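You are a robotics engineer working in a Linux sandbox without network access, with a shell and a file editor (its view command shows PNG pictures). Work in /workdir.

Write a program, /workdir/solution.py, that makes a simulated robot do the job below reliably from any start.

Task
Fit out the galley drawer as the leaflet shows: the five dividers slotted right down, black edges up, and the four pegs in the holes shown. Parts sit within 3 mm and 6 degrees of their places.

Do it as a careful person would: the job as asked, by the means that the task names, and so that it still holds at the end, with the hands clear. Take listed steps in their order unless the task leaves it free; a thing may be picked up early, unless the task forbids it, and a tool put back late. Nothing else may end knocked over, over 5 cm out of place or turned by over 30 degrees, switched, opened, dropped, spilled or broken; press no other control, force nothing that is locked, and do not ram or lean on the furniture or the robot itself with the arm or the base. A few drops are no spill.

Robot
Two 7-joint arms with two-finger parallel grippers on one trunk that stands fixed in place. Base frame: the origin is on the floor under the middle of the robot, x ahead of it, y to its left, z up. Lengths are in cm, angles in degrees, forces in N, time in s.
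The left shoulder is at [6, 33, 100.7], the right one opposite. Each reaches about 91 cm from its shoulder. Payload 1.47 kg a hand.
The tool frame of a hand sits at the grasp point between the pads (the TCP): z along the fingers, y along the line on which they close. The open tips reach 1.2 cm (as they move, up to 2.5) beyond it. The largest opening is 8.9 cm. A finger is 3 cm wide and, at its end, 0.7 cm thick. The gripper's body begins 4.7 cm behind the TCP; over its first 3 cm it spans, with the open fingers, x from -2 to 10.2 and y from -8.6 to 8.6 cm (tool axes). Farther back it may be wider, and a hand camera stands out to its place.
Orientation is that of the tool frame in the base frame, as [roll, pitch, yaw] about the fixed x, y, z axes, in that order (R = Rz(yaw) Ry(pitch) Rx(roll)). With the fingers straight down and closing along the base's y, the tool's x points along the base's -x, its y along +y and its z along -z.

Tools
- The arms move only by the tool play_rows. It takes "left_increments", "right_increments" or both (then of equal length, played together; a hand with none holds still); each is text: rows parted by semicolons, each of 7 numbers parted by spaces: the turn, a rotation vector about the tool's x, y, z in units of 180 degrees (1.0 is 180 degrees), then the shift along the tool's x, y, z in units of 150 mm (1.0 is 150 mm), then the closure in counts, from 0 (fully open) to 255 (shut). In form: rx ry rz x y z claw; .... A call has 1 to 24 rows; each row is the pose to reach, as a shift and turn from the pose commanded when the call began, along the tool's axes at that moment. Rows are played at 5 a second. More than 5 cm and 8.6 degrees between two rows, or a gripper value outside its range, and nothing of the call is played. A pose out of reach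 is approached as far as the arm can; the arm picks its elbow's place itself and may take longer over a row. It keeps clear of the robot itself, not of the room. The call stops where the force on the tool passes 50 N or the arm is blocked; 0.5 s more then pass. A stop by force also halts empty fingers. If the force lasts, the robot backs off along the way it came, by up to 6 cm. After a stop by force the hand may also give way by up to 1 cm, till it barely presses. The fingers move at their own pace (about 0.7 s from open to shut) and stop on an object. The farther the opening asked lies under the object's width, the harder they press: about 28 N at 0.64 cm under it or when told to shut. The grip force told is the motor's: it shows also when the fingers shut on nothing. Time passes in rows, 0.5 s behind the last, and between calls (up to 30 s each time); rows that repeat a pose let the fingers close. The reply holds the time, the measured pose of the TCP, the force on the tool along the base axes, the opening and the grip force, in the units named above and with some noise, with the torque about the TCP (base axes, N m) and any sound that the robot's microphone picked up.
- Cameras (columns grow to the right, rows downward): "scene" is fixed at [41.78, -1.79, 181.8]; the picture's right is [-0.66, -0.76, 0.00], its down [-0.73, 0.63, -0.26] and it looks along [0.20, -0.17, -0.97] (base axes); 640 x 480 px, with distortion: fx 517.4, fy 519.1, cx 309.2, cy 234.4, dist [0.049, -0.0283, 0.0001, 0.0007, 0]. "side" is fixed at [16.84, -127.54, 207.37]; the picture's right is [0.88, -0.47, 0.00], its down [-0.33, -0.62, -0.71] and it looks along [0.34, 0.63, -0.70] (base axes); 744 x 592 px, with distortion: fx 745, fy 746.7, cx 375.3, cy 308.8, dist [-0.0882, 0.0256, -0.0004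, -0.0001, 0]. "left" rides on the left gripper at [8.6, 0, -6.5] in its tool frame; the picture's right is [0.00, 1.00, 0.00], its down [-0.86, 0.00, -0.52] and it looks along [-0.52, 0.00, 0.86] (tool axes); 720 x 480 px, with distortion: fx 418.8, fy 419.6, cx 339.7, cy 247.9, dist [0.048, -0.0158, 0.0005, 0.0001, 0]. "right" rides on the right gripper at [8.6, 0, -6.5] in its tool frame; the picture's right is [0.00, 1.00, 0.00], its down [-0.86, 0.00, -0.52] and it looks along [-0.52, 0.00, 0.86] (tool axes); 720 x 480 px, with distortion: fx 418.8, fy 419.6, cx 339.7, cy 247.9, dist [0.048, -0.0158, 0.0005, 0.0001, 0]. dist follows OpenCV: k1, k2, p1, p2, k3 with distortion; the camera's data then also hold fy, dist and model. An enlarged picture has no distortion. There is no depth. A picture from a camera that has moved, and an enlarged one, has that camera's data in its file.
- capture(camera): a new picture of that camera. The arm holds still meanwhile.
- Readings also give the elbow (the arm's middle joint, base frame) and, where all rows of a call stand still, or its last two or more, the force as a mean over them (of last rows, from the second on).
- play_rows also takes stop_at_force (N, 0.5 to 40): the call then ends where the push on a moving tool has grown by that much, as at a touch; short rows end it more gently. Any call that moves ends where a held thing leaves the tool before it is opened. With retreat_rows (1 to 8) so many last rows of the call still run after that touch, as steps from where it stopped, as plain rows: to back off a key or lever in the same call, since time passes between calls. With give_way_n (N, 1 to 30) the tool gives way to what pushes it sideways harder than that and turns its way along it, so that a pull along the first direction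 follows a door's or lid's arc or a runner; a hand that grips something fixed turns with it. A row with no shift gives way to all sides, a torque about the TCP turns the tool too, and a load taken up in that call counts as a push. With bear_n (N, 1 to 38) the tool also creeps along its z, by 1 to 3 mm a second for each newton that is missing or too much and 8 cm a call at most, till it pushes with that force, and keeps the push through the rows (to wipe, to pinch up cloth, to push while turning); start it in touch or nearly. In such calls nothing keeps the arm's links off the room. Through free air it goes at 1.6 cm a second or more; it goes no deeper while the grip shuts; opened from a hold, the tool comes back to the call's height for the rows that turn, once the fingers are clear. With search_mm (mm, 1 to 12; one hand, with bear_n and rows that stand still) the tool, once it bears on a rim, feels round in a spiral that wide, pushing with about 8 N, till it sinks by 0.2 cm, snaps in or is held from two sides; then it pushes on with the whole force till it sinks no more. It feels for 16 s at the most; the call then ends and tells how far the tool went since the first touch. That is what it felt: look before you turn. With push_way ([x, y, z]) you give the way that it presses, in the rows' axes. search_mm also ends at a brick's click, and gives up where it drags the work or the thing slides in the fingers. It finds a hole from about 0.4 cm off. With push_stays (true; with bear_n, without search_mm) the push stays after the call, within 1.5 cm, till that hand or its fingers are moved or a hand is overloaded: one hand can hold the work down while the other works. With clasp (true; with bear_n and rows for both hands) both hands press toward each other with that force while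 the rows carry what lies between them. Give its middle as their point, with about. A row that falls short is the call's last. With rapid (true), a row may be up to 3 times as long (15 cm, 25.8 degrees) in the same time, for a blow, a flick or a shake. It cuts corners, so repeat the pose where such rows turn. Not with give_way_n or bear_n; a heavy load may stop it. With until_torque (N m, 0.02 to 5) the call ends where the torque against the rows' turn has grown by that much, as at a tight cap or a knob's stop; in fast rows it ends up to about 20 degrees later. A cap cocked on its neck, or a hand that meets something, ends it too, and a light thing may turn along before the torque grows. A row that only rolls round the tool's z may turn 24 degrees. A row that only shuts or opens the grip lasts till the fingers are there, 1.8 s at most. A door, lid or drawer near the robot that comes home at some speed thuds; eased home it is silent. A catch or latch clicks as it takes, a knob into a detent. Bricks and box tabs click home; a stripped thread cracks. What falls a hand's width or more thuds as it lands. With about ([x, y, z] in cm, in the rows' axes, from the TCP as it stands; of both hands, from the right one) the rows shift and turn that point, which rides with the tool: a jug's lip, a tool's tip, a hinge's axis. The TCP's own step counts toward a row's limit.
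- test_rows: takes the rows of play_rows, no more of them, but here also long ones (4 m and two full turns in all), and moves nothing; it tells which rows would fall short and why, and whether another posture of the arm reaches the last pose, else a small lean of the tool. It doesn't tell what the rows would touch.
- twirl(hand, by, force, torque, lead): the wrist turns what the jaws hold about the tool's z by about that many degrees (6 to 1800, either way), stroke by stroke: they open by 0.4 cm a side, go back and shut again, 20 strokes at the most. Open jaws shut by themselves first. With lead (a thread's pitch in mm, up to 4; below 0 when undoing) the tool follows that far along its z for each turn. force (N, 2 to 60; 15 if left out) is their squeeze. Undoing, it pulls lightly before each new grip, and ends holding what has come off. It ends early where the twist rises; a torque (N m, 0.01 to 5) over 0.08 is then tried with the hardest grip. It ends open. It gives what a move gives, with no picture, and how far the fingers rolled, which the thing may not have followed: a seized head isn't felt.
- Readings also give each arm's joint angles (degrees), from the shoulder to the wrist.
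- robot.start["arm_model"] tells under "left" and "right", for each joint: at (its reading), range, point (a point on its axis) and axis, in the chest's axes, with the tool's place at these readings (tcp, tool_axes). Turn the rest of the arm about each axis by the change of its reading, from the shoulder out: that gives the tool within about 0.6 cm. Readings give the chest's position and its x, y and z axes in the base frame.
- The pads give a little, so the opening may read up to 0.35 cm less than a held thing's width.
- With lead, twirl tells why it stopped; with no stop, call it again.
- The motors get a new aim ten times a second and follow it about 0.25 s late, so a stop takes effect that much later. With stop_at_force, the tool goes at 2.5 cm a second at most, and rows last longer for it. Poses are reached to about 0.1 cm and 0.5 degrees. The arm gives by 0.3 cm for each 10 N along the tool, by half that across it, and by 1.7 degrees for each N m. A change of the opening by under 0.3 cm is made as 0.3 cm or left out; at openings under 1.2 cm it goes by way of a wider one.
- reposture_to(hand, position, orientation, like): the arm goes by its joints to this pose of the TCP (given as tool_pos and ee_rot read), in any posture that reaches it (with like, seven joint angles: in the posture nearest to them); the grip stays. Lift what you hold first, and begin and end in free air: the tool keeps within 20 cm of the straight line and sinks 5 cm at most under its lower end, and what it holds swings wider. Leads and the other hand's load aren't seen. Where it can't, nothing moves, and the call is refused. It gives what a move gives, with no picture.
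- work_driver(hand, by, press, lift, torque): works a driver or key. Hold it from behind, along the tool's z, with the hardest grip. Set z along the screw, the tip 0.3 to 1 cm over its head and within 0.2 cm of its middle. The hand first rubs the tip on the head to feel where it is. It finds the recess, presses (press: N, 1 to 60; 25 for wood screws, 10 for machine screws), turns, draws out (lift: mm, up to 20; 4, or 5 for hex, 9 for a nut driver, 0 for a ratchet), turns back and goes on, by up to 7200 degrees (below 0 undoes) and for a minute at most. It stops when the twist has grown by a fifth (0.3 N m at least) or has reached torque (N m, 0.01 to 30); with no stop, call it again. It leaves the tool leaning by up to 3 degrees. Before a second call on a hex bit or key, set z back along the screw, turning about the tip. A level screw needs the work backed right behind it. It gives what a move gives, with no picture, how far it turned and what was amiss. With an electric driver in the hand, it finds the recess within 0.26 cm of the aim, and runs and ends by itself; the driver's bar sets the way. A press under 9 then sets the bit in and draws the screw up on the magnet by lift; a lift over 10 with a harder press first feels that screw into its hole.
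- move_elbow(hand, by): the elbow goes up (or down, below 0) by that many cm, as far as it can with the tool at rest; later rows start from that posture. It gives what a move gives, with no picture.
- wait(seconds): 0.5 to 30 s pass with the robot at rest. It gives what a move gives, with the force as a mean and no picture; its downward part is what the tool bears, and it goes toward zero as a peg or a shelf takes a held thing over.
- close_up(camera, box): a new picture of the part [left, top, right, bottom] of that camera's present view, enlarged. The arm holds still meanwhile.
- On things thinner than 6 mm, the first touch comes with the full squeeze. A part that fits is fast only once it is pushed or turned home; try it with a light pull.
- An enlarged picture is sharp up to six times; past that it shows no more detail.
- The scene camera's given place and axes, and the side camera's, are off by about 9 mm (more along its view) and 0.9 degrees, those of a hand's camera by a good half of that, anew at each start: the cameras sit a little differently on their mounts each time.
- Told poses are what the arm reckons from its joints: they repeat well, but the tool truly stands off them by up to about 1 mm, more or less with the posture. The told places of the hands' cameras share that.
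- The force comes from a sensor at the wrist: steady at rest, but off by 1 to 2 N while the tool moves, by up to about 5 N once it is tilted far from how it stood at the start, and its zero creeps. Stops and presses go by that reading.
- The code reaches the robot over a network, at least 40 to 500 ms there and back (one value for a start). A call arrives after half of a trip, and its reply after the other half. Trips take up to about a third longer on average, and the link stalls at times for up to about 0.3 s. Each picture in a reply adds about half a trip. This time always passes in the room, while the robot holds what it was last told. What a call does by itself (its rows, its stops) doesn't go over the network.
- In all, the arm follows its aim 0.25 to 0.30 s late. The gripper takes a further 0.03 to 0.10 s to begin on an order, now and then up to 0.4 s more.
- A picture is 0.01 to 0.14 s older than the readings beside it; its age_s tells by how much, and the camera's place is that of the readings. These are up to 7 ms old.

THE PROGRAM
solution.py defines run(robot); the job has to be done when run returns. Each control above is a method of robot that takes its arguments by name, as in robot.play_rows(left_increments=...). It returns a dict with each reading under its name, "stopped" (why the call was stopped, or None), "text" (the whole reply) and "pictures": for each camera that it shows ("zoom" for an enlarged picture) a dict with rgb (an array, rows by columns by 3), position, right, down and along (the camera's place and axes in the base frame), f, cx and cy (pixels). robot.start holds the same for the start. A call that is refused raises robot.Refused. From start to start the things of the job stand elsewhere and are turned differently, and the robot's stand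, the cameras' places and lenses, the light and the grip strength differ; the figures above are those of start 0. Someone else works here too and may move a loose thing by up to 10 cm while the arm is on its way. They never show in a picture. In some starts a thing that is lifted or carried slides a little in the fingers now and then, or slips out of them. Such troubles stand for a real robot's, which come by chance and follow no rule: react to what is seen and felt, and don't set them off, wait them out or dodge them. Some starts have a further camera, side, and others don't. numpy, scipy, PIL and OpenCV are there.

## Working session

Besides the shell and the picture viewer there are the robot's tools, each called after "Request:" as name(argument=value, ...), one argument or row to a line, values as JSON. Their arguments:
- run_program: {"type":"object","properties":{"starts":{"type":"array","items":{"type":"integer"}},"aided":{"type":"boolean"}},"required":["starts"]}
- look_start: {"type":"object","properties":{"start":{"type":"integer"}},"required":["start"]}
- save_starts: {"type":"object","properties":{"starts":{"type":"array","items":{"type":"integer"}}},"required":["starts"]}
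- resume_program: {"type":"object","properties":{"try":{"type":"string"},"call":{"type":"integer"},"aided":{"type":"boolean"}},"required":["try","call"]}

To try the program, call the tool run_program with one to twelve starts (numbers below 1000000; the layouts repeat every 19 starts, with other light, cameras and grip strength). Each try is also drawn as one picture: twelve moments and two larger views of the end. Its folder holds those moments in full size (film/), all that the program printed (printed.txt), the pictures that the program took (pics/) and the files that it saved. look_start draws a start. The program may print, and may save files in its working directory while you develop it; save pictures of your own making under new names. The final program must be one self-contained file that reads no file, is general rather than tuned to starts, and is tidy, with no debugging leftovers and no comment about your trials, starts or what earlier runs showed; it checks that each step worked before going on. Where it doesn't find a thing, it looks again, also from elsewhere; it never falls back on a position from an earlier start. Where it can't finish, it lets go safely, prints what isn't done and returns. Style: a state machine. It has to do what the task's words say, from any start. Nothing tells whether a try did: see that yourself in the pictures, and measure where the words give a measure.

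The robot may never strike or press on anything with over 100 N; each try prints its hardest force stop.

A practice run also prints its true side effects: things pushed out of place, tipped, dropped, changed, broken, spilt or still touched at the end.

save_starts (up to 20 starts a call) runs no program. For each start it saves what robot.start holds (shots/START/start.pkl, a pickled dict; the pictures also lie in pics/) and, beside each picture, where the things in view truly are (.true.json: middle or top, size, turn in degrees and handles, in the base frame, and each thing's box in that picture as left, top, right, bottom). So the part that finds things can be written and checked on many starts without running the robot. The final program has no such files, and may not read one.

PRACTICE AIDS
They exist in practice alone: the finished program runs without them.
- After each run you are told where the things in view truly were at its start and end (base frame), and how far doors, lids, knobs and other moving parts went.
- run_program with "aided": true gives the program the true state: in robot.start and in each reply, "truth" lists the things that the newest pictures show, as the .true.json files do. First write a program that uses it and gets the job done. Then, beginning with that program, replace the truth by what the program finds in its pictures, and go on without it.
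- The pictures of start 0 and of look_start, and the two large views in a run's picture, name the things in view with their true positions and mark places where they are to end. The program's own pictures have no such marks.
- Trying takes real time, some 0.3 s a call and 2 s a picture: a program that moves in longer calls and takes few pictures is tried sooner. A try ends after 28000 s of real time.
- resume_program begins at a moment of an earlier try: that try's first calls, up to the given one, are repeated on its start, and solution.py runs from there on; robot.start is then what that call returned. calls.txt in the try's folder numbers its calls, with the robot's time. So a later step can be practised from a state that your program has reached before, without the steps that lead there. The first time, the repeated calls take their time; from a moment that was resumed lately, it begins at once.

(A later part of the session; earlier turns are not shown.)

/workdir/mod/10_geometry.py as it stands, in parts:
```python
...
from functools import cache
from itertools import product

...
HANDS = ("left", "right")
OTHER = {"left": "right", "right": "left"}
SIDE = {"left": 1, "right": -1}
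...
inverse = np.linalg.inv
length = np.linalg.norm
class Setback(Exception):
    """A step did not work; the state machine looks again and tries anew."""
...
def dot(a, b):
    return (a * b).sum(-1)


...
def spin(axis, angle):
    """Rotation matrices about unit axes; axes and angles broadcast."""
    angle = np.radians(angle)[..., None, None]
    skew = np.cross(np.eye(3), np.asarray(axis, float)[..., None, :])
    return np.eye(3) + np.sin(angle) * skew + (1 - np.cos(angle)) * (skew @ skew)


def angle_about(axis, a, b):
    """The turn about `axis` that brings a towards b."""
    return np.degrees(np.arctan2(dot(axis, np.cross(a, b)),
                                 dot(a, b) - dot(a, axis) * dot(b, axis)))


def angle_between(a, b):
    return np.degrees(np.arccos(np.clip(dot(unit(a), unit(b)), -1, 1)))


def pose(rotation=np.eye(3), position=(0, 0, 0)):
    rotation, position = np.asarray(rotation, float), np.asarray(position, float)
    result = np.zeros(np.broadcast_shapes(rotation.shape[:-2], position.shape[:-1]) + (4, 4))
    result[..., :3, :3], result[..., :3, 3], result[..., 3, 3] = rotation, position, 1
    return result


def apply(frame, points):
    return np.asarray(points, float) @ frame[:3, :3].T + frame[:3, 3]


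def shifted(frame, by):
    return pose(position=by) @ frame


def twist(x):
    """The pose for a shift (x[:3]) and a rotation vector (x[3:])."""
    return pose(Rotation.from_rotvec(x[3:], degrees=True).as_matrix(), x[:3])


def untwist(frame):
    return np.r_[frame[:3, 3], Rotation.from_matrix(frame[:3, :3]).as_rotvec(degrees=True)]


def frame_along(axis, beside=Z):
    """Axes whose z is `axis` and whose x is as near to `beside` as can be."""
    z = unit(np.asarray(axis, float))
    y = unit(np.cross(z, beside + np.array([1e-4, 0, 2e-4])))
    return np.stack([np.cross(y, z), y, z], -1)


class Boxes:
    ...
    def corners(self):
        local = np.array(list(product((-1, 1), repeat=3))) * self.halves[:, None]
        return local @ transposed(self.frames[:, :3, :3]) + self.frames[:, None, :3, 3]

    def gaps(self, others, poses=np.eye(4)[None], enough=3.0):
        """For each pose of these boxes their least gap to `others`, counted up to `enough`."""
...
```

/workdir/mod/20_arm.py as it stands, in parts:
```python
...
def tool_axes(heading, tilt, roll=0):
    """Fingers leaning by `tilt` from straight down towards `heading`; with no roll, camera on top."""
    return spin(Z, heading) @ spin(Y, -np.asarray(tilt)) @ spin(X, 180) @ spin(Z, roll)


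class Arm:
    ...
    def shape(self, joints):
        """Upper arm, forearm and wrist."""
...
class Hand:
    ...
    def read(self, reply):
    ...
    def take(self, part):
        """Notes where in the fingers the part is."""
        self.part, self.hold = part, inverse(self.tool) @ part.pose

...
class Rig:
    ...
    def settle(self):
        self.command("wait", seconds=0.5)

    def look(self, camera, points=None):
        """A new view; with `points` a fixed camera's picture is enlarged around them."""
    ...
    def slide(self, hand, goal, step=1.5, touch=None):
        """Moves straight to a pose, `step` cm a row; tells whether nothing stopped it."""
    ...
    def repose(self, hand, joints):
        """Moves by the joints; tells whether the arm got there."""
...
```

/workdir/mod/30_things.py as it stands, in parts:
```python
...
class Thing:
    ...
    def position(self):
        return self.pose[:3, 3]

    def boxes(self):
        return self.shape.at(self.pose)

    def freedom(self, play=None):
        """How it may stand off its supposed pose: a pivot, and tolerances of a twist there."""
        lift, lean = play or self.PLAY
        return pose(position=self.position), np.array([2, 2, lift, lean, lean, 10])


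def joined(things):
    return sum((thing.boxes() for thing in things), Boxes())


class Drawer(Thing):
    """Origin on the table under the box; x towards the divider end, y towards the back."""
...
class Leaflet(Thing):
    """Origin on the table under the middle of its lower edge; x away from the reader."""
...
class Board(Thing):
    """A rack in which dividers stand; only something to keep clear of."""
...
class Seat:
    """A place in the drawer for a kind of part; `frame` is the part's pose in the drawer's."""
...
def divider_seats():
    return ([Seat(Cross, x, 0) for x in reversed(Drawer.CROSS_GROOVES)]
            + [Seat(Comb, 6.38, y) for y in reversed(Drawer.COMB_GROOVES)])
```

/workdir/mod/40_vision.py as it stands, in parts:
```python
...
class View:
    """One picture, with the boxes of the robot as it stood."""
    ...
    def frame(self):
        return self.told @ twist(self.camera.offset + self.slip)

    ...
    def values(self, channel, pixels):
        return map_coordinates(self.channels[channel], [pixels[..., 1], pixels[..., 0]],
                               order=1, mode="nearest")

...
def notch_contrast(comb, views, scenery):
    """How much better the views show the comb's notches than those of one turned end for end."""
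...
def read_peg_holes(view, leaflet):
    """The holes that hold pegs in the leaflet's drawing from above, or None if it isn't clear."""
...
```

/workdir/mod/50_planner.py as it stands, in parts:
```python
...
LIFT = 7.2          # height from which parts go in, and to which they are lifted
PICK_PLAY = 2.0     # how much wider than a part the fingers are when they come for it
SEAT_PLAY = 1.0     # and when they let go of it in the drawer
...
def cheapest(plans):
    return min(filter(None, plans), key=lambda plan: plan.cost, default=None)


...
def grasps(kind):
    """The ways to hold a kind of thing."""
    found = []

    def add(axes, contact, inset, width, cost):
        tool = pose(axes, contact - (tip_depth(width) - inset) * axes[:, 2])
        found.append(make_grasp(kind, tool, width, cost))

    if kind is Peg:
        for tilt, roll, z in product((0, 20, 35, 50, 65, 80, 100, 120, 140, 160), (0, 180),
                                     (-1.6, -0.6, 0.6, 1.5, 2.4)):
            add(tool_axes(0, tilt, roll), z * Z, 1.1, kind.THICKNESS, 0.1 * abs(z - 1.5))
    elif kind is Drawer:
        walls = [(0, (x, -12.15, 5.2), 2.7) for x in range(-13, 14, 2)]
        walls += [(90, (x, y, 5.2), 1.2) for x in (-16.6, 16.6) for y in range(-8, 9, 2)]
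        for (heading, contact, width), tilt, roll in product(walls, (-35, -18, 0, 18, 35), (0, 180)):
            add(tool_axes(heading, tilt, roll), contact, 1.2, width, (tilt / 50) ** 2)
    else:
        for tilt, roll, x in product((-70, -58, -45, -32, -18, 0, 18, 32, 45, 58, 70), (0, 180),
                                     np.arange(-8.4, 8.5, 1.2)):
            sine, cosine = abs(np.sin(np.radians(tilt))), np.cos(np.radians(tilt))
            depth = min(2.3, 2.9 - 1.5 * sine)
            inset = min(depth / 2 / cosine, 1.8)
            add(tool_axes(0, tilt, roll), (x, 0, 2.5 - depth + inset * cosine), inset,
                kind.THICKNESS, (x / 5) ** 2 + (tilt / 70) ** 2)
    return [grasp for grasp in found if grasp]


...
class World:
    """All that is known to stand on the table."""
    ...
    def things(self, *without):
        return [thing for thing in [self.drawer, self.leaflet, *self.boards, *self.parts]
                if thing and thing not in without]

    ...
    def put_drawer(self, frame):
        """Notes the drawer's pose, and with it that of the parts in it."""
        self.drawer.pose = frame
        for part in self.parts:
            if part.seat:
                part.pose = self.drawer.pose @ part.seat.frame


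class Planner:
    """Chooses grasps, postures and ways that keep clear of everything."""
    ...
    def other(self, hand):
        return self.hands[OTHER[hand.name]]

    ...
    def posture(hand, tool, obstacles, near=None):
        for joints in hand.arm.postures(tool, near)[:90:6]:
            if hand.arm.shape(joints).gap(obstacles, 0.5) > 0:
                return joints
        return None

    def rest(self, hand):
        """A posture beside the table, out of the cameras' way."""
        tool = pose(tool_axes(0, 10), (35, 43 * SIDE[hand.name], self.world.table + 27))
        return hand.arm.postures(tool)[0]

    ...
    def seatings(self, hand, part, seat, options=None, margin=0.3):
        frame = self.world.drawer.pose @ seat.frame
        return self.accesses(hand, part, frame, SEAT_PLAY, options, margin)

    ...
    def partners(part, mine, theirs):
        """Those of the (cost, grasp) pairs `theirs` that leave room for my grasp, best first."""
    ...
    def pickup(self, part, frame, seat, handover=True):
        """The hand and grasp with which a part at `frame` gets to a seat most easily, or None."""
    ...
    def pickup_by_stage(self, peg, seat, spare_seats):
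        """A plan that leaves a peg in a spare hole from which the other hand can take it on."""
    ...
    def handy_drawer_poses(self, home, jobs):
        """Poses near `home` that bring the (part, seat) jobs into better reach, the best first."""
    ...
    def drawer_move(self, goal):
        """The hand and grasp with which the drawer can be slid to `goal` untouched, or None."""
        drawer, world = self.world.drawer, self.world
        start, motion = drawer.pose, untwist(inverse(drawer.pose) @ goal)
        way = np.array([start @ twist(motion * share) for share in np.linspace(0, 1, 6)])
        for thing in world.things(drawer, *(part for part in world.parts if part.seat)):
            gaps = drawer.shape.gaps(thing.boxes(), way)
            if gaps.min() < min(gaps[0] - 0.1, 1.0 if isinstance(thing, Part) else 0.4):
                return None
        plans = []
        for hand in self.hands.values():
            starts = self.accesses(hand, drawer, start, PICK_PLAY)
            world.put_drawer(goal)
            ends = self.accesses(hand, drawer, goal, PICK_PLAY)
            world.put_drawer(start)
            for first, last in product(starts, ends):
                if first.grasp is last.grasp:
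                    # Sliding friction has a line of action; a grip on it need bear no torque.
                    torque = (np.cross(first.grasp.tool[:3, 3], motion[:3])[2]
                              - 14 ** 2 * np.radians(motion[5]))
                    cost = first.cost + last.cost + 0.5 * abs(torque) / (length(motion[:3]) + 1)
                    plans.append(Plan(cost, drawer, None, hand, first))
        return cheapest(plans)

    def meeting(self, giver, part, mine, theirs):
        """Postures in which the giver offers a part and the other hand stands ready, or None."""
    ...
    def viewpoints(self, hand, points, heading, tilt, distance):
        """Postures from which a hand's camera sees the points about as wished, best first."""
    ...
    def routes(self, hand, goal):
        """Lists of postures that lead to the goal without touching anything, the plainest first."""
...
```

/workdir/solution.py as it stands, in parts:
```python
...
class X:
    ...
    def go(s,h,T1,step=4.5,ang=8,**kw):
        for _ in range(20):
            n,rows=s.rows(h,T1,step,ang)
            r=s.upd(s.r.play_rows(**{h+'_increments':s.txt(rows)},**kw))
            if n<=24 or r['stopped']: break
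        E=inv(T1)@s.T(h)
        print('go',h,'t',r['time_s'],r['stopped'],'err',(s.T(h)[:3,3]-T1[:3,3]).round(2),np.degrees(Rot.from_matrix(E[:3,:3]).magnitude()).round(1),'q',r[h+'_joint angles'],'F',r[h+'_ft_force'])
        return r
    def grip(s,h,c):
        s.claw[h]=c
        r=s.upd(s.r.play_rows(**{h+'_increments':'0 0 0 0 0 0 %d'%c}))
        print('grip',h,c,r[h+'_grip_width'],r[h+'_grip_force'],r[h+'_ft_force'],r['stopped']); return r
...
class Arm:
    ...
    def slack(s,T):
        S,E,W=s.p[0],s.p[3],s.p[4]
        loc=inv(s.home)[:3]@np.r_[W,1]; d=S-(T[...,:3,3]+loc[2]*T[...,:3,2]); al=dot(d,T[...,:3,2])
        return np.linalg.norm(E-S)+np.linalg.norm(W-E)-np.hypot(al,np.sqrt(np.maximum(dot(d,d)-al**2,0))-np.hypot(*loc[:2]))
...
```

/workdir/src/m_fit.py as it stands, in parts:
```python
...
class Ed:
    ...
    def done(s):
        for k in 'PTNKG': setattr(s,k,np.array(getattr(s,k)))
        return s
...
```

```bash
cd /workdir && python - <<'EOF'
p='mod/50_planner.py'; s=open(p).read()
s=s.replace('''kind.THICKNESS, 0.1 * abs(z - 1.5))
''','''kind.THICKNESS, 0.1 * abs(z - 1.5))
        # A lying peg leaves room for the fingertips to pass its axis by only a little.
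        for tilt, roll, z in product((45, 60, 75, 90, 105, 120, 135), (0, 180), (-1.4, 0.4, 2.1)):
            axes = tool_axes(0, tilt, roll)
            lead = 1.5 * np.sign(np.round(axes[0, 0], 6)) * axes[:, 0]
            corner = np.array([0.68, 0, z + 0.7 * lead[2] * (tilt != 90)])
            add(axes, corner - lead, 0, kind.THICKNESS, 1.5 + abs(tilt - 90) / 30)
''')
s=s.replace('''            if gaps.min() < min(gaps[0] - 0.1, 1.0 if isinstance(thing, Part) else 0.4):''','''            if gaps.min() < min(gaps[0] - 0.2, 4.5 if isinstance(thing, Part) else 0.4):''').replace("gaps = drawer.shape.gaps(thing.boxes(), way)","gaps = drawer.shape.gaps(thing.boxes(), way, 5.0)")
open(p,'w').write(s)
EOF
cat > mod/60_job.py <<'EOF'
# ------------------------------------------------------------------------------------------ job

class Job:
    """The state machine. Each state is a method that returns the next state."""

    MOST_SETBACKS = 14

    def __init__(self, robot):
        self.rig, self.world = Rig(robot), World()
        self.hands = self.rig.hands
        self.planner = Planner(self.world, self.hands)
        self.seats, self.spare_seats = divider_seats(), []
        self.calibrated = False
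        self.drawer_shift = pose()
        self.plan = None
        self.setbacks = 0

    def run(self):
        state = self.survey
        while state:
            try:
                state = state()
            except Setback as setback:
                print(f"{state.__name__}: {setback}")
                self.setbacks += 1
                state = self.recover if self.setbacks < self.MOST_SETBACKS else self.finish

    # ---- moving

    def travel(self, hand, *goals):
        """Brings an arm to the first of these postures to which there is a clear way."""
        for goal in goals:
            if abs(goal - hand.joints).max() < 1.5:
                return
            for route in islice(self.planner.routes(hand, goal), 3):
                start = hand.joints
                if all(self.rig.repose(hand, joints) for joints in route):
                    return
                if abs(start - hand.joints).max() > 3:
                    break
        raise Setback(f"no clear way for the {hand.name} arm")

    def travel_to(self, hand, tool, like=None):
        obstacles = self.world.obstacles(hand.part)
        postures = [self.planner.posture(hand, tool, obstacles, near) for near in (like, hand.joints)]
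        self.travel(hand, *(joints for joints in postures if joints is not None))

    def park(self, *hands):
        for hand in hands or self.hands.values():
            self.travel(hand, self.planner.rest(hand))

    def aim(self, hand, points, heading, tilt, distance):
        """Points a hand's camera at something; tells whether that could be done."""
        try:
            self.travel(hand, *islice(self.planner.viewpoints(hand, points, heading, tilt, distance), 3))
        except Setback:
            return False
        self.rig.settle()
        return True

    def withdraw(self, hand, grasp, play):
        """Opens the fingers and draws them back the way they came."""
        hand.part = None
        self.rig.grip(hand, grasp.width + play)
        if not self.rig.slide(hand, hand.tool @ inverse(grasp.tool) @ grasp.back, 0.6, touch=12):
            raise Setback("the hand caught on something as it drew back")

    # ---- looking

    def fixed_views(self, *things):
        points = joined(things).corners().reshape(-1, 3) if things else None
        return [self.rig.look(name, points) for name in self.rig.fixed]

    def heading_to(self, hand, point):
        return angle_about(Z, X, point - hand.arm.shoulder)

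    def overview(self, hand, spot, swing=0):
        """A view from high above a spot of the table, if the hand can take one."""
        spot = np.r_[spot[:2], self.world.table + 3]
        heading = self.heading_to(hand, spot) + swing
        return [self.rig.look(hand.name)] if self.aim(hand, spot[None], heading, 15, 40) else []

    def locate_drawer(self, views):
        """Fits the drawer where it was last; if it has been moved, searches for it."""
        world = self.world
        drawer, last = world.drawer, world.drawer.pose
        if not fit(views, {drawer: drawer.freedom()}, world.things())[drawer].share > 0.7:
            drawer.pose = last
            found = search([Drawer], views, world.table, [world.leaflet])
            if not found:
                raise Setback("the drawer is not to be seen")
            drawer.pose = found[0].pose
        world.put_drawer(drawer.pose)

    # ---- states: finding things

    def survey(self):
        """Finds the drawer and the leaflet roughly."""
        world = self.world
        self.park()
        views = [self.rig.look("scene")]
        for hand in (None, *self.hands.values()):
            if hand:
                views = self.overview(hand, np.array([72, 5 * SIDE[hand.name]]))
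                self.park(hand)
            drawers = search([Drawer], views, world.table, reach=1.2)
            leaflets = search([Leaflet], views, world.table, drawers[:1], 12, 1.5)
            leaflets = [leaflet for leaflet in leaflets if leaflet.pose[0, 0] > 0.3]
            world.drawer = next(iter(drawers), world.drawer)
            world.leaflet = next(iter(leaflets), world.leaflet)
            if world.drawer and world.leaflet:
                return self.calibrate
        raise Setback("the drawer or the leaflet is not to be seen")

    def calibrate(self):
        """Solves for all cameras' errors from views of the drawer from many sides."""
        world, drawer = self.world, self.world.drawer
        points = apply(drawer.pose, list(product((-14, 0, 10), (-7, 7), [3])))
        views = self.fixed_views(drawer)
        for hand in self.hands.values():
            for swing, tilt in ((50, 0), (0, 35), (0, -5), (-55, 30), (-100, 5)):
                if self.aim(hand, points, (swing - 10) * SIDE[hand.name], tilt, 32):
                    views.append(self.rig.look(hand.name))
            self.park(hand)
        views += self.fixed_views(drawer)
        usable = []
        for view in views:
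            for seen in search([Drawer], [view], world.table, reach=1.2)[:1]:
                if fit([view], {seen: seen.freedom()}, reach=0.3)[seen].share > 0.7:
                    view.slip = untwist(inverse(view.told) @ drawer.pose @ inverse(seen.pose)
                                        @ view.frame)
                    usable.append(view)
        if any(sum(view.camera.name == name for view in usable) < 3 for name in HANDS):
            raise Setback("too few views show the drawer")
        fit(usable, {drawer: drawer.freedom((0.25, 0.05))}, reach=0.3, calibrate=True)
        if any((abs(view.slip) > 4 * view.camera.wobble).any() for view in usable):
            for camera in self.rig.cameras.values():
                camera.__init__(camera.name)
            raise Setback("the views of the drawer do not agree")
        world.table, self.calibrated = drawer.position[2], True
        return self.read_leaflet

    def read_leaflet(self):
        """Reads from the leaflet which holes take the pegs."""
        world, leaflet = self.world, self.world.leaflet
        for source in ("scene", "right", "left"):
            if source == "scene":
                view = self.rig.look("scene", leaflet.boxes().corners()[0])
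            else:
                spot = apply(leaflet.pose @ Leaflet.SHEET, [(0, -9, 7)])
                if not self.aim(self.hands[source], spot, 0, 45, 30):
                    continue
                view = self.rig.look(source)
                self.park()
            for seen in search([Leaflet], [view], world.table, [world.drawer], reach=1.5)[:1]:
                leaflet.pose = seen.pose
            if fit([view], {leaflet: leaflet.freedom()}, [world.drawer])[leaflet].good:
                holes = read_peg_holes(view, leaflet)
                if holes:
                    self.seats += [Seat(Peg, *hole) for hole in holes]
                    self.spare_seats = [Seat(Peg, *hole) for hole in Drawer.HOLES
                                        if hole not in holes and hole[0] > -13 and hole[1] <= 0]
                    return self.find_parts
        raise Setback("the leaflet cannot be read")

    def find_parts(self):
        """Finds all parts that are not in their seats, looking from further spots while any lacks."""
        world = self.world
        self.park()
        views = self.fixed_views()
        self.locate_drawer(views)
        world.parts = [part for part in world.parts if part.seat]
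        seated, boards = list(world.parts), []
        wanted = {kind: count - sum(type(part) is kind for part in seated)
                  for kind, count in ((Cross, 3), (Comb, 2), (Peg, 4))}
        for round_, spots in enumerate(([(70, 30, 0), (68, -28, 40), (72, -42, -30)],
                                        [(85, -25, 0), (60, -52, 0), (72, 0, 0), (70, 52, 0)])):
            for x, y, swing in spots:
                hand = self.hands["left" if y > 0 else "right"]
                self.park(self.planner.other(hand))
                views += self.overview(hand, np.array([x, y + world.drawer.position[1] / 2]), swing)
            world.parts = list(seated)
            for kinds in ((Cross, Comb), (Peg,)):
                known = world.things(*world.boards)
                found = search(kinds, views, world.table, known, 10)
                for kind in kinds:
                    world.parts += [part for part in found if type(part) is kind][:wanted[kind]]
            if len(world.parts) == 9:
                break
        for part in world.parts:
            if type(part) is Comb and not part.seat:
                if notch_contrast(part, views, joined(world.things(part))) < 0:
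                    part.pose = part.pose @ pose(spin(Z, 180))
        self.note_boards()
        return self.choose

    def note_boards(self):
        """Works out from the dividers that stand in them where the boards are."""
        world = self.world
        for kind, count, aside, size in ((Cross, 3, 0, (12.5, 7.5)), (Comb, 2, -3, (11.5, 8))):
            group = [part for part in world.parts if type(part) is kind and not part.seat]
            if len(group) == count:
                middle = np.mean([part.position for part in group], 0)
                axes = spin(Z, angle_about(Z, X, group[0].pose[:3, 0]))
                board = Board(pose(axes, np.r_[middle[:2], world.table] + aside * axes[:, 1]), *size)
                board.kind = kind
                world.boards = [old for old in world.boards if old.kind is not kind] + [board]

    # ---- states: deciding

    def open_seats(self):
        return [seat for seat in self.seats if all(part.seat is not seat for part in self.world.parts)]

    def loose(self, kind):
        return [part for part in self.world.parts if type(part) is kind and part.seat not in self.seats]

    def choose(self):
        """Plans the next part, in the leaflet's order; first brings the drawer into reach."""
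        seats = self.open_seats()
        if not seats:
            return self.put_drawer_back
        jobs = [job for kind in (Cross, Comb, Peg)
                for job in zip(self.loose(kind), (seat for seat in seats if seat.kind is kind))]
        home = self.world.drawer.pose @ inverse(self.drawer_shift)
        for goal in self.planner.handy_drawer_poses(home, jobs):
            if self.plan_drawer_move(goal):
                return self.move_drawer
        parts = self.loose(seats[0].kind)
        for seat in (seat for seat in seats if seat.kind is seats[0].kind):
            self.plan = cheapest(self.planner.pickup(part, part.pose, seat) for part in parts)
            if not self.plan and seat.kind is Peg:
                self.plan = cheapest(self.planner.pickup_by_stage(part, seat, self.spare_seats)
                                     for part in parts if not part.seat)
            if self.plan:
                return self.pick
        raise Setback(f"no {seats[0].kind.name} can be brought to its place")

    def plan_drawer_move(self, goal):
        self.plan, self.drawer_goal = self.planner.drawer_move(goal), goal
        return self.plan is not None

    # ---- states: handling

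    def approach(self):
        """Brings the planned hand, open, to where it comes in from, and takes views there."""
        hand, (_, grasp, frame, joints) = self.plan.hand, self.plan.access
        self.park(self.planner.other(hand))
        self.rig.grip(hand, grasp.width + PICK_PLAY)
        self.travel_to(hand, frame @ grasp.back, joints)
        self.rig.settle()
        return [self.rig.look(hand.name)] + self.fixed_views(self.plan.part)

    def close_on(self, hand, thing, frame, grasp):
        """Comes in along the fingers and shuts them; checks that the thing is between them."""
        self.rig.slide(hand, frame @ grasp.back)
        back = hand.tool
        if self.rig.slide(hand, frame @ grasp.tool, 0.4, touch=8):
            self.rig.grip(hand, 0)
            if abs(hand.opening - grasp.width) < 0.35:
                return
            self.rig.grip(hand, grasp.width + PICK_PLAY)
        self.rig.slide(hand, back, 0.6)
        raise Setback(f"the {hand.name} hand did not get hold of the {thing.name}")

    def move_drawer(self):
        """Takes the drawer by a wall and slides it."""
        hand, grasp, drawer = self.plan.hand, self.plan.access.grasp, self.world.drawer
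        planned = drawer.pose
        self.locate_drawer(self.approach())
        start = drawer.pose
        if length(start[:3, 3] - planned[:3, 3]) > 1:
            return self.find_parts
        self.close_on(hand, drawer, start, grasp)
        self.rig.slide(hand, self.drawer_goal @ inverse(start) @ hand.tool, 0.3, touch=30)
        self.world.put_drawer(hand.tool @ inverse(grasp.tool))
        self.withdraw(hand, grasp, PICK_PLAY)
        self.park(hand)
        drawer.pose = pose(spin(Z, angle_about(Z, X, drawer.pose[:3, 0])),
                           np.r_[drawer.position[:2], self.world.table])
        self.locate_drawer(self.fixed_views(drawer))
        self.drawer_shift = self.drawer_shift @ inverse(start) @ drawer.pose
        if length(drawer.position - self.drawer_goal[:3, 3]) > 2:
            raise Setback("the drawer did not follow")
        return self.choose

    def pick(self):
        """Measures the part from close by, grips it and lifts it."""
        hand, part, (_, grasp, frame, _) = self.plan.hand, self.plan.part, self.plan.access
        views = self.approach()
        part.pose = frame
        if not fit(views, {part: part.freedom()}, self.world.things())[part].good:
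            raise Setback(f"the {part.name} is not where it was")
        self.close_on(hand, part, part.pose, grasp)
        part.seat = None
        part.pose = hand.tool @ inverse(grasp.tool)
        hand.take(part)
        self.grasp = grasp
        self.rig.slide(hand, shifted(hand.tool, LIFT * Z), 0.5, touch=15)
        return self.carry

    def check_hold(self, hand):
        if hand.opening < 0.5 * self.grasp.width:
            name, hand.part = hand.part.name, None
            raise Setback(f"the {name} has slipped from the fingers")

    @property
    def holder(self):
        return next((hand for hand in self.hands.values() if hand.part), None)

    def present_grasp(self):
        """The grasp as the part now sits in the fingers."""
        tool = inverse(self.holder.hold)
        return self.grasp._replace(tool=tool, back=tool @ inverse(self.grasp.tool) @ self.grasp.back)

    def carry(self):
        """Brings the held part over its seat, or has it handed over if this grasp won't do."""
        hand, seat = self.holder, self.plan.seat
        self.check_hold(hand)
        ways = self.planner.seatings(hand, hand.part, seat, [self.present_grasp()], 0.1)
        if not ways:
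            return self.hand_over
        self.park(self.planner.other(hand))
        self.travel_to(hand, shifted(ways[0].frame @ ways[0].grasp.tool, LIFT * Z), ways[0].joints)
        self.check_hold(hand)
        self.seat_turn = inverse(self.world.drawer.pose) @ ways[0].frame
        return self.insert

    def measure_held(self, hand, views, *others):
        """Fits the held part, and the other things with it, to the views."""
        part = hand.part
        pad = hand.tool @ pose(position=1.3 * Z)
        freedoms = {thing: thing.freedom() for thing in others}
        freedoms[part] = pad, np.array([1.5, 0.08, 1.5, 0.5, 15, 0.5])
        agreement = fit(views, freedoms, self.world.things(), 1.0)
        if not agreement[part].good:
            part.pose = hand.tool @ hand.hold
            raise Setback(f"the {part.name} is not seen in the fingers")
        hand.take(part)
        return agreement

    def hand_over(self):
        """Passes the held part to the other hand in the air."""
        giver, planner = self.holder, self.planner
        taker, part, mine = planner.other(giver), giver.part, self.present_grasp()
        places = [(access.cost, access.grasp)
                  for access in planner.seatings(taker, part, self.plan.seat)]
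        for _, theirs in planner.partners(part, mine, places)[:8]:
            postures = planner.meeting(giver, part, mine, theirs)
            if postures:
                break
        else:
            raise Setback(f"there is no way to pass the {part.name} over")
        self.park(taker)
        self.rig.grip(taker, theirs.width + PICK_PLAY)
        self.travel(giver, postures[0])
        self.check_hold(giver)
        self.travel(taker, postures[1])
        self.rig.settle()
        self.measure_held(giver, [self.rig.look(name) for name in HANDS] + self.fixed_views(part))
        self.close_on(taker, part, part.pose, theirs)
        mine, self.grasp = self.present_grasp(), theirs
        part.pose = taker.tool @ inverse(theirs.tool)
        taker.take(part)
        self.withdraw(giver, mine, PICK_PLAY)
        self.park(giver)
        return self.carry

    def seat_views(self, hand, part):
        self.rig.settle()
        names = [hand.name] + [OTHER[hand.name]] * self.helped
        return [self.rig.look(name) for name in names] + self.fixed_views(self.world.drawer, part)

    def align(self, hand, height):
        """Measures part and drawer in the same views, and brings the part true over its seat."""
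        drawer, part = self.world.drawer, hand.part
        for _ in range(4):
            self.check_hold(hand)
            views, last = self.seat_views(hand, part), drawer.pose
            self.locate_drawer(views)
            if length(drawer.position - last[:3, 3]) > 1:
                return False
            self.measure_held(hand, views, drawer)
            self.world.put_drawer(drawer.pose)
            goal = shifted(drawer.pose @ self.seat_turn, height * Z)
            if type(part) is Peg:
                goal[:3, :3] = frame_along(goal[:3, 2], part.pose[:3, 0])
            feet = part.shape.corners()[-1, ::2]
            miss = apply(goal, feet) - apply(part.pose, feet)
            if not self.rig.slide(hand, goal @ inverse(hand.hold), 0.4, touch=8):
                raise Setback(f"the {part.name} touched something over the drawer")
            if abs(miss[:, :2]).max() < 0.15 and np.ptp(miss[:, 2]) < 0.3:
                break
        return True

    def insert(self):
        """Lowers the part into its seat and lets go."""
        hand, seat = self.holder, self.plan.seat
        part, helper = hand.part, self.planner.other(hand)
        goal = self.world.drawer.pose @ self.seat_turn
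        natural = spin(Z, self.heading_to(helper, goal[:3, 3])) @ X
        across = hand.tool[:3, 1] * np.sign(dot(hand.tool[:3, 1], natural))
        points = apply(shifted(goal, (part.ENTRY + 1) * Z), part.shape.corners().reshape(-1, 3))
        self.helped = self.aim(helper, points, angle_about(Z, X, across + natural), 35, 30)
        if not self.align(hand, part.ENTRY + 1):
            return self.carry
        for attempt in range(4):
            start = hand.tool
            self.rig.slide(hand, shifted(start, -(part.ENTRY + 1.1) * Z), 0.2, touch=12)
            proud = part.position[2] - goal[2, 3]
            if proud < 0.2:
                break
            self.rig.slide(hand, start, 0.5)
            if not self.align(hand, part.ENTRY + 1):
                return self.carry
        else:
            raise Setback(f"the {part.name} does not go down")
        grasp = self.present_grasp()
        part.seat = seat
        self.world.put_drawer(self.world.drawer.pose)
        self.withdraw(hand, grasp, SEAT_PLAY)
        views = self.seat_views(hand, part)
        self.locate_drawer(views)
        if not self.sits_well(part, views):
            raise Setback(f"the {part.name} is not in its place")
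        self.park(helper, hand)
        return self.choose

    def sits_well(self, part, views):
        """Measures a part that should be in its seat."""
        drawer = self.world.drawer
        agreement = fit(views, {drawer: drawer.freedom(), part: part.freedom((0.5, 3))},
                        self.world.things(), 0.6)[part]
        goal = drawer.pose @ part.seat.frame
        axis = 2 if type(part) is Peg else 0
        good = (agreement.good and length(part.position - goal[:3, 3]) < 0.25
                and angle_between(part.pose[:3, axis], goal[:3, axis]) < (5 if axis else 1.5))
        if not good:
            part.seat = None
        self.world.put_drawer(drawer.pose)
        return good

    def put_drawer_back(self):
        """Undoes most of the drawer's shift, if it was large."""
        shift = untwist(self.drawer_shift)
        if length(shift[:3]) > 3 or abs(shift[5]) > 15:
            for share in (0.85, 0.7, 1.0):
                if self.plan_drawer_move(self.world.drawer.pose @ inverse(twist(shift * share))):
                    return self.move_drawer
        return self.finish

    def recover(self):
        if self.holder:
            return self.carry
        if not self.calibrated:
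            return self.survey
        return self.find_parts if self.spare_seats else self.read_leaflet

    def finish(self):
        try:
            self.park()
        except Setback as setback:
            print(setback)
        for seat in self.open_seats():
            print(f"Not done: {seat}")
        return None


def run(robot):
    Job(robot).run()
EOF
sed -i 's/^from itertools import product/from itertools import islice, product/' mod/10_geometry.py
cat > mod/90_debug.py <<'EOF'


# ======== DEV ONLY
import pickle as _pk, time as _tm, traceback as _tb
np.set_printoptions(precision=2, suppress=True, linewidth=200)
_LOG = []; _FITS = []; _J = [None]; _T = [0]; _TRUTH = [None]; _NP = [0]
def _log(*a): _LOG.append('%6.1f ' % _T[0] + ' '.join(str(x) for x in a))
_print = print
def print(*a): _log('!!', *a); _print('%.0fs' % _T[0], *a)
def _wrap(cls, name, after):
    f = getattr(cls, name)
    def g(self, *a, **k):
        r = f(self, *a, **k); after(self, r, *a, **k); return r
    g.__name__ = name; setattr(cls, name, g)
def _cmd(self, r, control, **k):
    _T[0] = r['time_s']
    if r.get('stopped'): _log('   STOP', control, r['stopped'])
    for key in r:
        if 'sound' in key and r[key]: _log('   SOUND', r[key])
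_wrap(Rig, 'command', _cmd)
_wrap(Rig, 'slide', lambda s, r, h, g, *a, **k: _log('  slide', h.name, r, 'to', g[:3, 3], 'err', h.tool[:3, 3] - g[:3, 3], 'rot %.2f' % length(untwist(inverse(g) @ h.tool)[3:]), 'F', h.force, 'w', h.opening, 'slack %.1f' % h.arm.slack(h.tool)))
_wrap(Rig, 'grip', lambda s, r, h, o: _log('  grip', h.name, round(o, 1), '->', h.opening, h.force))
_wrap(Rig, 'repose', lambda s, r, h, q: _log('  repose', h.name, r, h.tool[:3, 3].round(), 'dq %.0f' % abs(q - h.joints).max(), 'w', h.opening))
_vi = View.__init__
def _vinit(self, camera, picture, shape):
    _vi(self, camera, picture, shape); self.index = _NP[0]; _NP[0] += 1
    _PICS.append(dict({k: v for k, v in picture.items() if k != 'rgb'}, cam=camera.name, png=cv2.imencode('.jpg', picture['rgb'][..., ::-1], [1, 97, cv2.IMWRITE_JPEG_SAMPLING_FACTOR, cv2.IMWRITE_JPEG_SAMPLING_FACTOR_444])[1], shape=(shape.frames, shape.halves), t=_T[0]))
_PICS = []; View.__init__ = _vinit
_fit = fit; _QUIET = [0]
def fit(views, freedoms, others=(), reach=0.8, calibrate=False):
    before = {t: t.pose for t in freedoms}
    r = _fit(views, freedoms, others, reach, calibrate)
    if not _QUIET[0]:
        _FITS.append(dict(views=[(v.index, v.camera.offset, v.camera.spread, v.slip) for v in views], things=[(type(t).__name__, before[t], t.pose, freedoms[t]) for t in freedoms], others=[(type(t).__name__, t.pose, t.shape.frames, t.shape.halves) for t in others if t not in freedoms], reach=reach))
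        _log(' fit#%d' % (len(_FITS) - 1), [v.index for v in views], *['%s %.2f/%d d=%s' % (t.name[:5], *r[t], np.r_[t.position - before[t][:3, 3], untwist(t.pose @ inverse(before[t]))[3:]]) for t in freedoms])
    return r
_search = search
def search(kinds, views, *a, **k):
    _QUIET[0] += 1
    try: r = _search(kinds, views, *a, **k)
    finally: _QUIET[0] -= 1
    _log(' search', [v.index for v in views], *['%s%s %.2f/%d' % (t.name[:3], t.position.round(1), *t.agreement) for t in r[:7]])
    return r
def _state(name):
    f = getattr(Job, name)
    def g(self):
        p = self.plan
        _log('STATE', name, *(['%s %s cost %.1f tool' % (p.hand.name, p.seat, p.cost), p.access.grasp.tool[:3, 3], p.access.grasp.tool[:3, 2]] if name in ('pick', 'move_drawer') else []))
        if _STOP(self, name): return None
        return f(self)
    g.__name__ = name; setattr(Job, name, g)
def _STOP(job, name): return False
for _n in 'survey calibrate read_leaflet find_parts choose move_drawer pick carry hand_over insert put_drawer_back recover finish inspect press set_down'.split():
    if hasattr(Job, _n): _state(_n)
_wrap(Job, 'calibrate', lambda s, r: _log('CAL', s.world.drawer.position, *['%s %s' % (n, c.offset) for n, c in s.rig.cameras.items()]))
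_wrap(Job, 'read_leaflet', lambda s, r: _log('HOLES', [tuple(x.frame[:2, 3].tolist()) for x in s.seats[5:]]))
def run(robot):
    job = Job(robot); t0 = _tm.process_time()
    try: job.run()
    except Exception: _log(_tb.format_exc()); _print(_tb.format_exc()[-600:])
    finally:
        _print('END t=%.0f cpu=%.0f setbacks=%d open=%d' % (_T[0], _tm.process_time() - t0, job.setbacks, len(job.open_seats())))
        open('log.txt', 'w').write('\n'.join(_LOG) + '\n'); _pk.dump((_PICS, _FITS), open('fits.pkl', 'wb'))
EOF
cat > build.sh <<'EOF'
#!/bin/bash
cd /workdir
if [ "$1" = final ]; then cat mod/[0-8]*.py > solution.py; else cat mod/[0-8]*.py mod/90_debug.py $1 > solution.py; fi
python -c "import ast;ast.parse(open('solution.py').read())" && wc -l solution.py
EOF
chmod +x build.sh; sed -i 's/^    MOST_SETBACKS = 14/    MOST_SETBACKS = 14/' mod/60_job.py; echo 'Job.MOST_SETBACKS=3' > tmp/x.py; ./build.sh tmp/x.py; df -h /workdir | tail -1
```

```text
1789 solution.py
/dev/vda        252G  1.7G   80G   3% /
```

Request:
run_program(
  starts=[16],
)

```text
start 16: the program ran to its end; ended at 220 s after 125 calls; force stops 0; side effects: galley cross0 is still touched; picture: runs/007_start16/film.png
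truly, at the start (base frame, cm): galley drawer middle [68.1, -7.8, 77.9], turned -93.0 degrees; cross divider middle [73.1, 29.3, 76.9], turned 19.0 degrees; cross divider middle [74.8, 24.6, 76.9], turned 19.0 degrees; cross divider middle [76.5, 19.9, 76.9], turned 19.0 degrees; comb divider middle [71.0, -31.8, 76.9], turned 0.0 degrees; comb divider middle [71.1, -36.8, 76.9], turned 0.0 degrees; bowl peg middle [57.3, -52.7, 77.5], turned -171.0 degrees; bowl peg middle [56.9, -48.1, 77.5], turned -91.0 degrees; bowl peg middle [62.3, -52.3, 77.5], turned -108.0 degrees; bowl peg middle [78.4, -48.8, 77.5], turned -90.0 degrees; parts board middle [71.1, -37.3, 74.9], turned -90.0 degrees
truly, at the end (base frame, cm): galley drawer middle [68.1, -7.8, 77.9], turned -93.0 degrees; cross divider middle [35.2, 43.0, 98.1], turned 0.0 degrees; cross divider middle [74.8, 24.6, 76.9], turned 19.0 degrees; cross divider middle [76.5, 19.9, 76.9], turned 19.0 degrees; comb divider middle [71.0, -31.8, 76.9], turned 0.0 degrees; comb divider middle [71.1, -36.8, 76.9], turned 0.0 degrees; bowl peg middle [57.3, -52.7, 77.5], turned -171.0 degrees; bowl peg middle [56.9, -48.1, 77.5], turned -91.0 degrees; bowl peg middle [62.3, -52.3, 77.5], turned -108.0 degrees; bowl peg middle [78.4, -48.8, 77.5], turned -90.0 degrees; parts board middle [71.1, -37.3, 74.9], turned -90.0 degrees
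114s choose: no cross divider can be brought to its place
197s insert: the cross divider is not seen in the fingers
209s insert: the cross divider is not seen in the fingers
220s Not done: cross divider at (10, 0) in the drawer
220s Not done: cross divider at (4, 0) in the drawer
220s Not done: cross divider at (-2, 0) in the drawer
220s Not done: comb divider at (6.38, 3.6) in the drawer
220s Not done: comb divider at (6.38, -3.6) in the drawer
220s Not done: peg at (-13.5, 4) in the drawer
220s Not done: peg at (-6.5, 4) in the drawer
220s Not done: peg at (-13.5, -4) in the drawer
220s Not done: peg at (-6.5, -4) in the drawer
END t=220 cpu=35 setbacks=3 open=9
```

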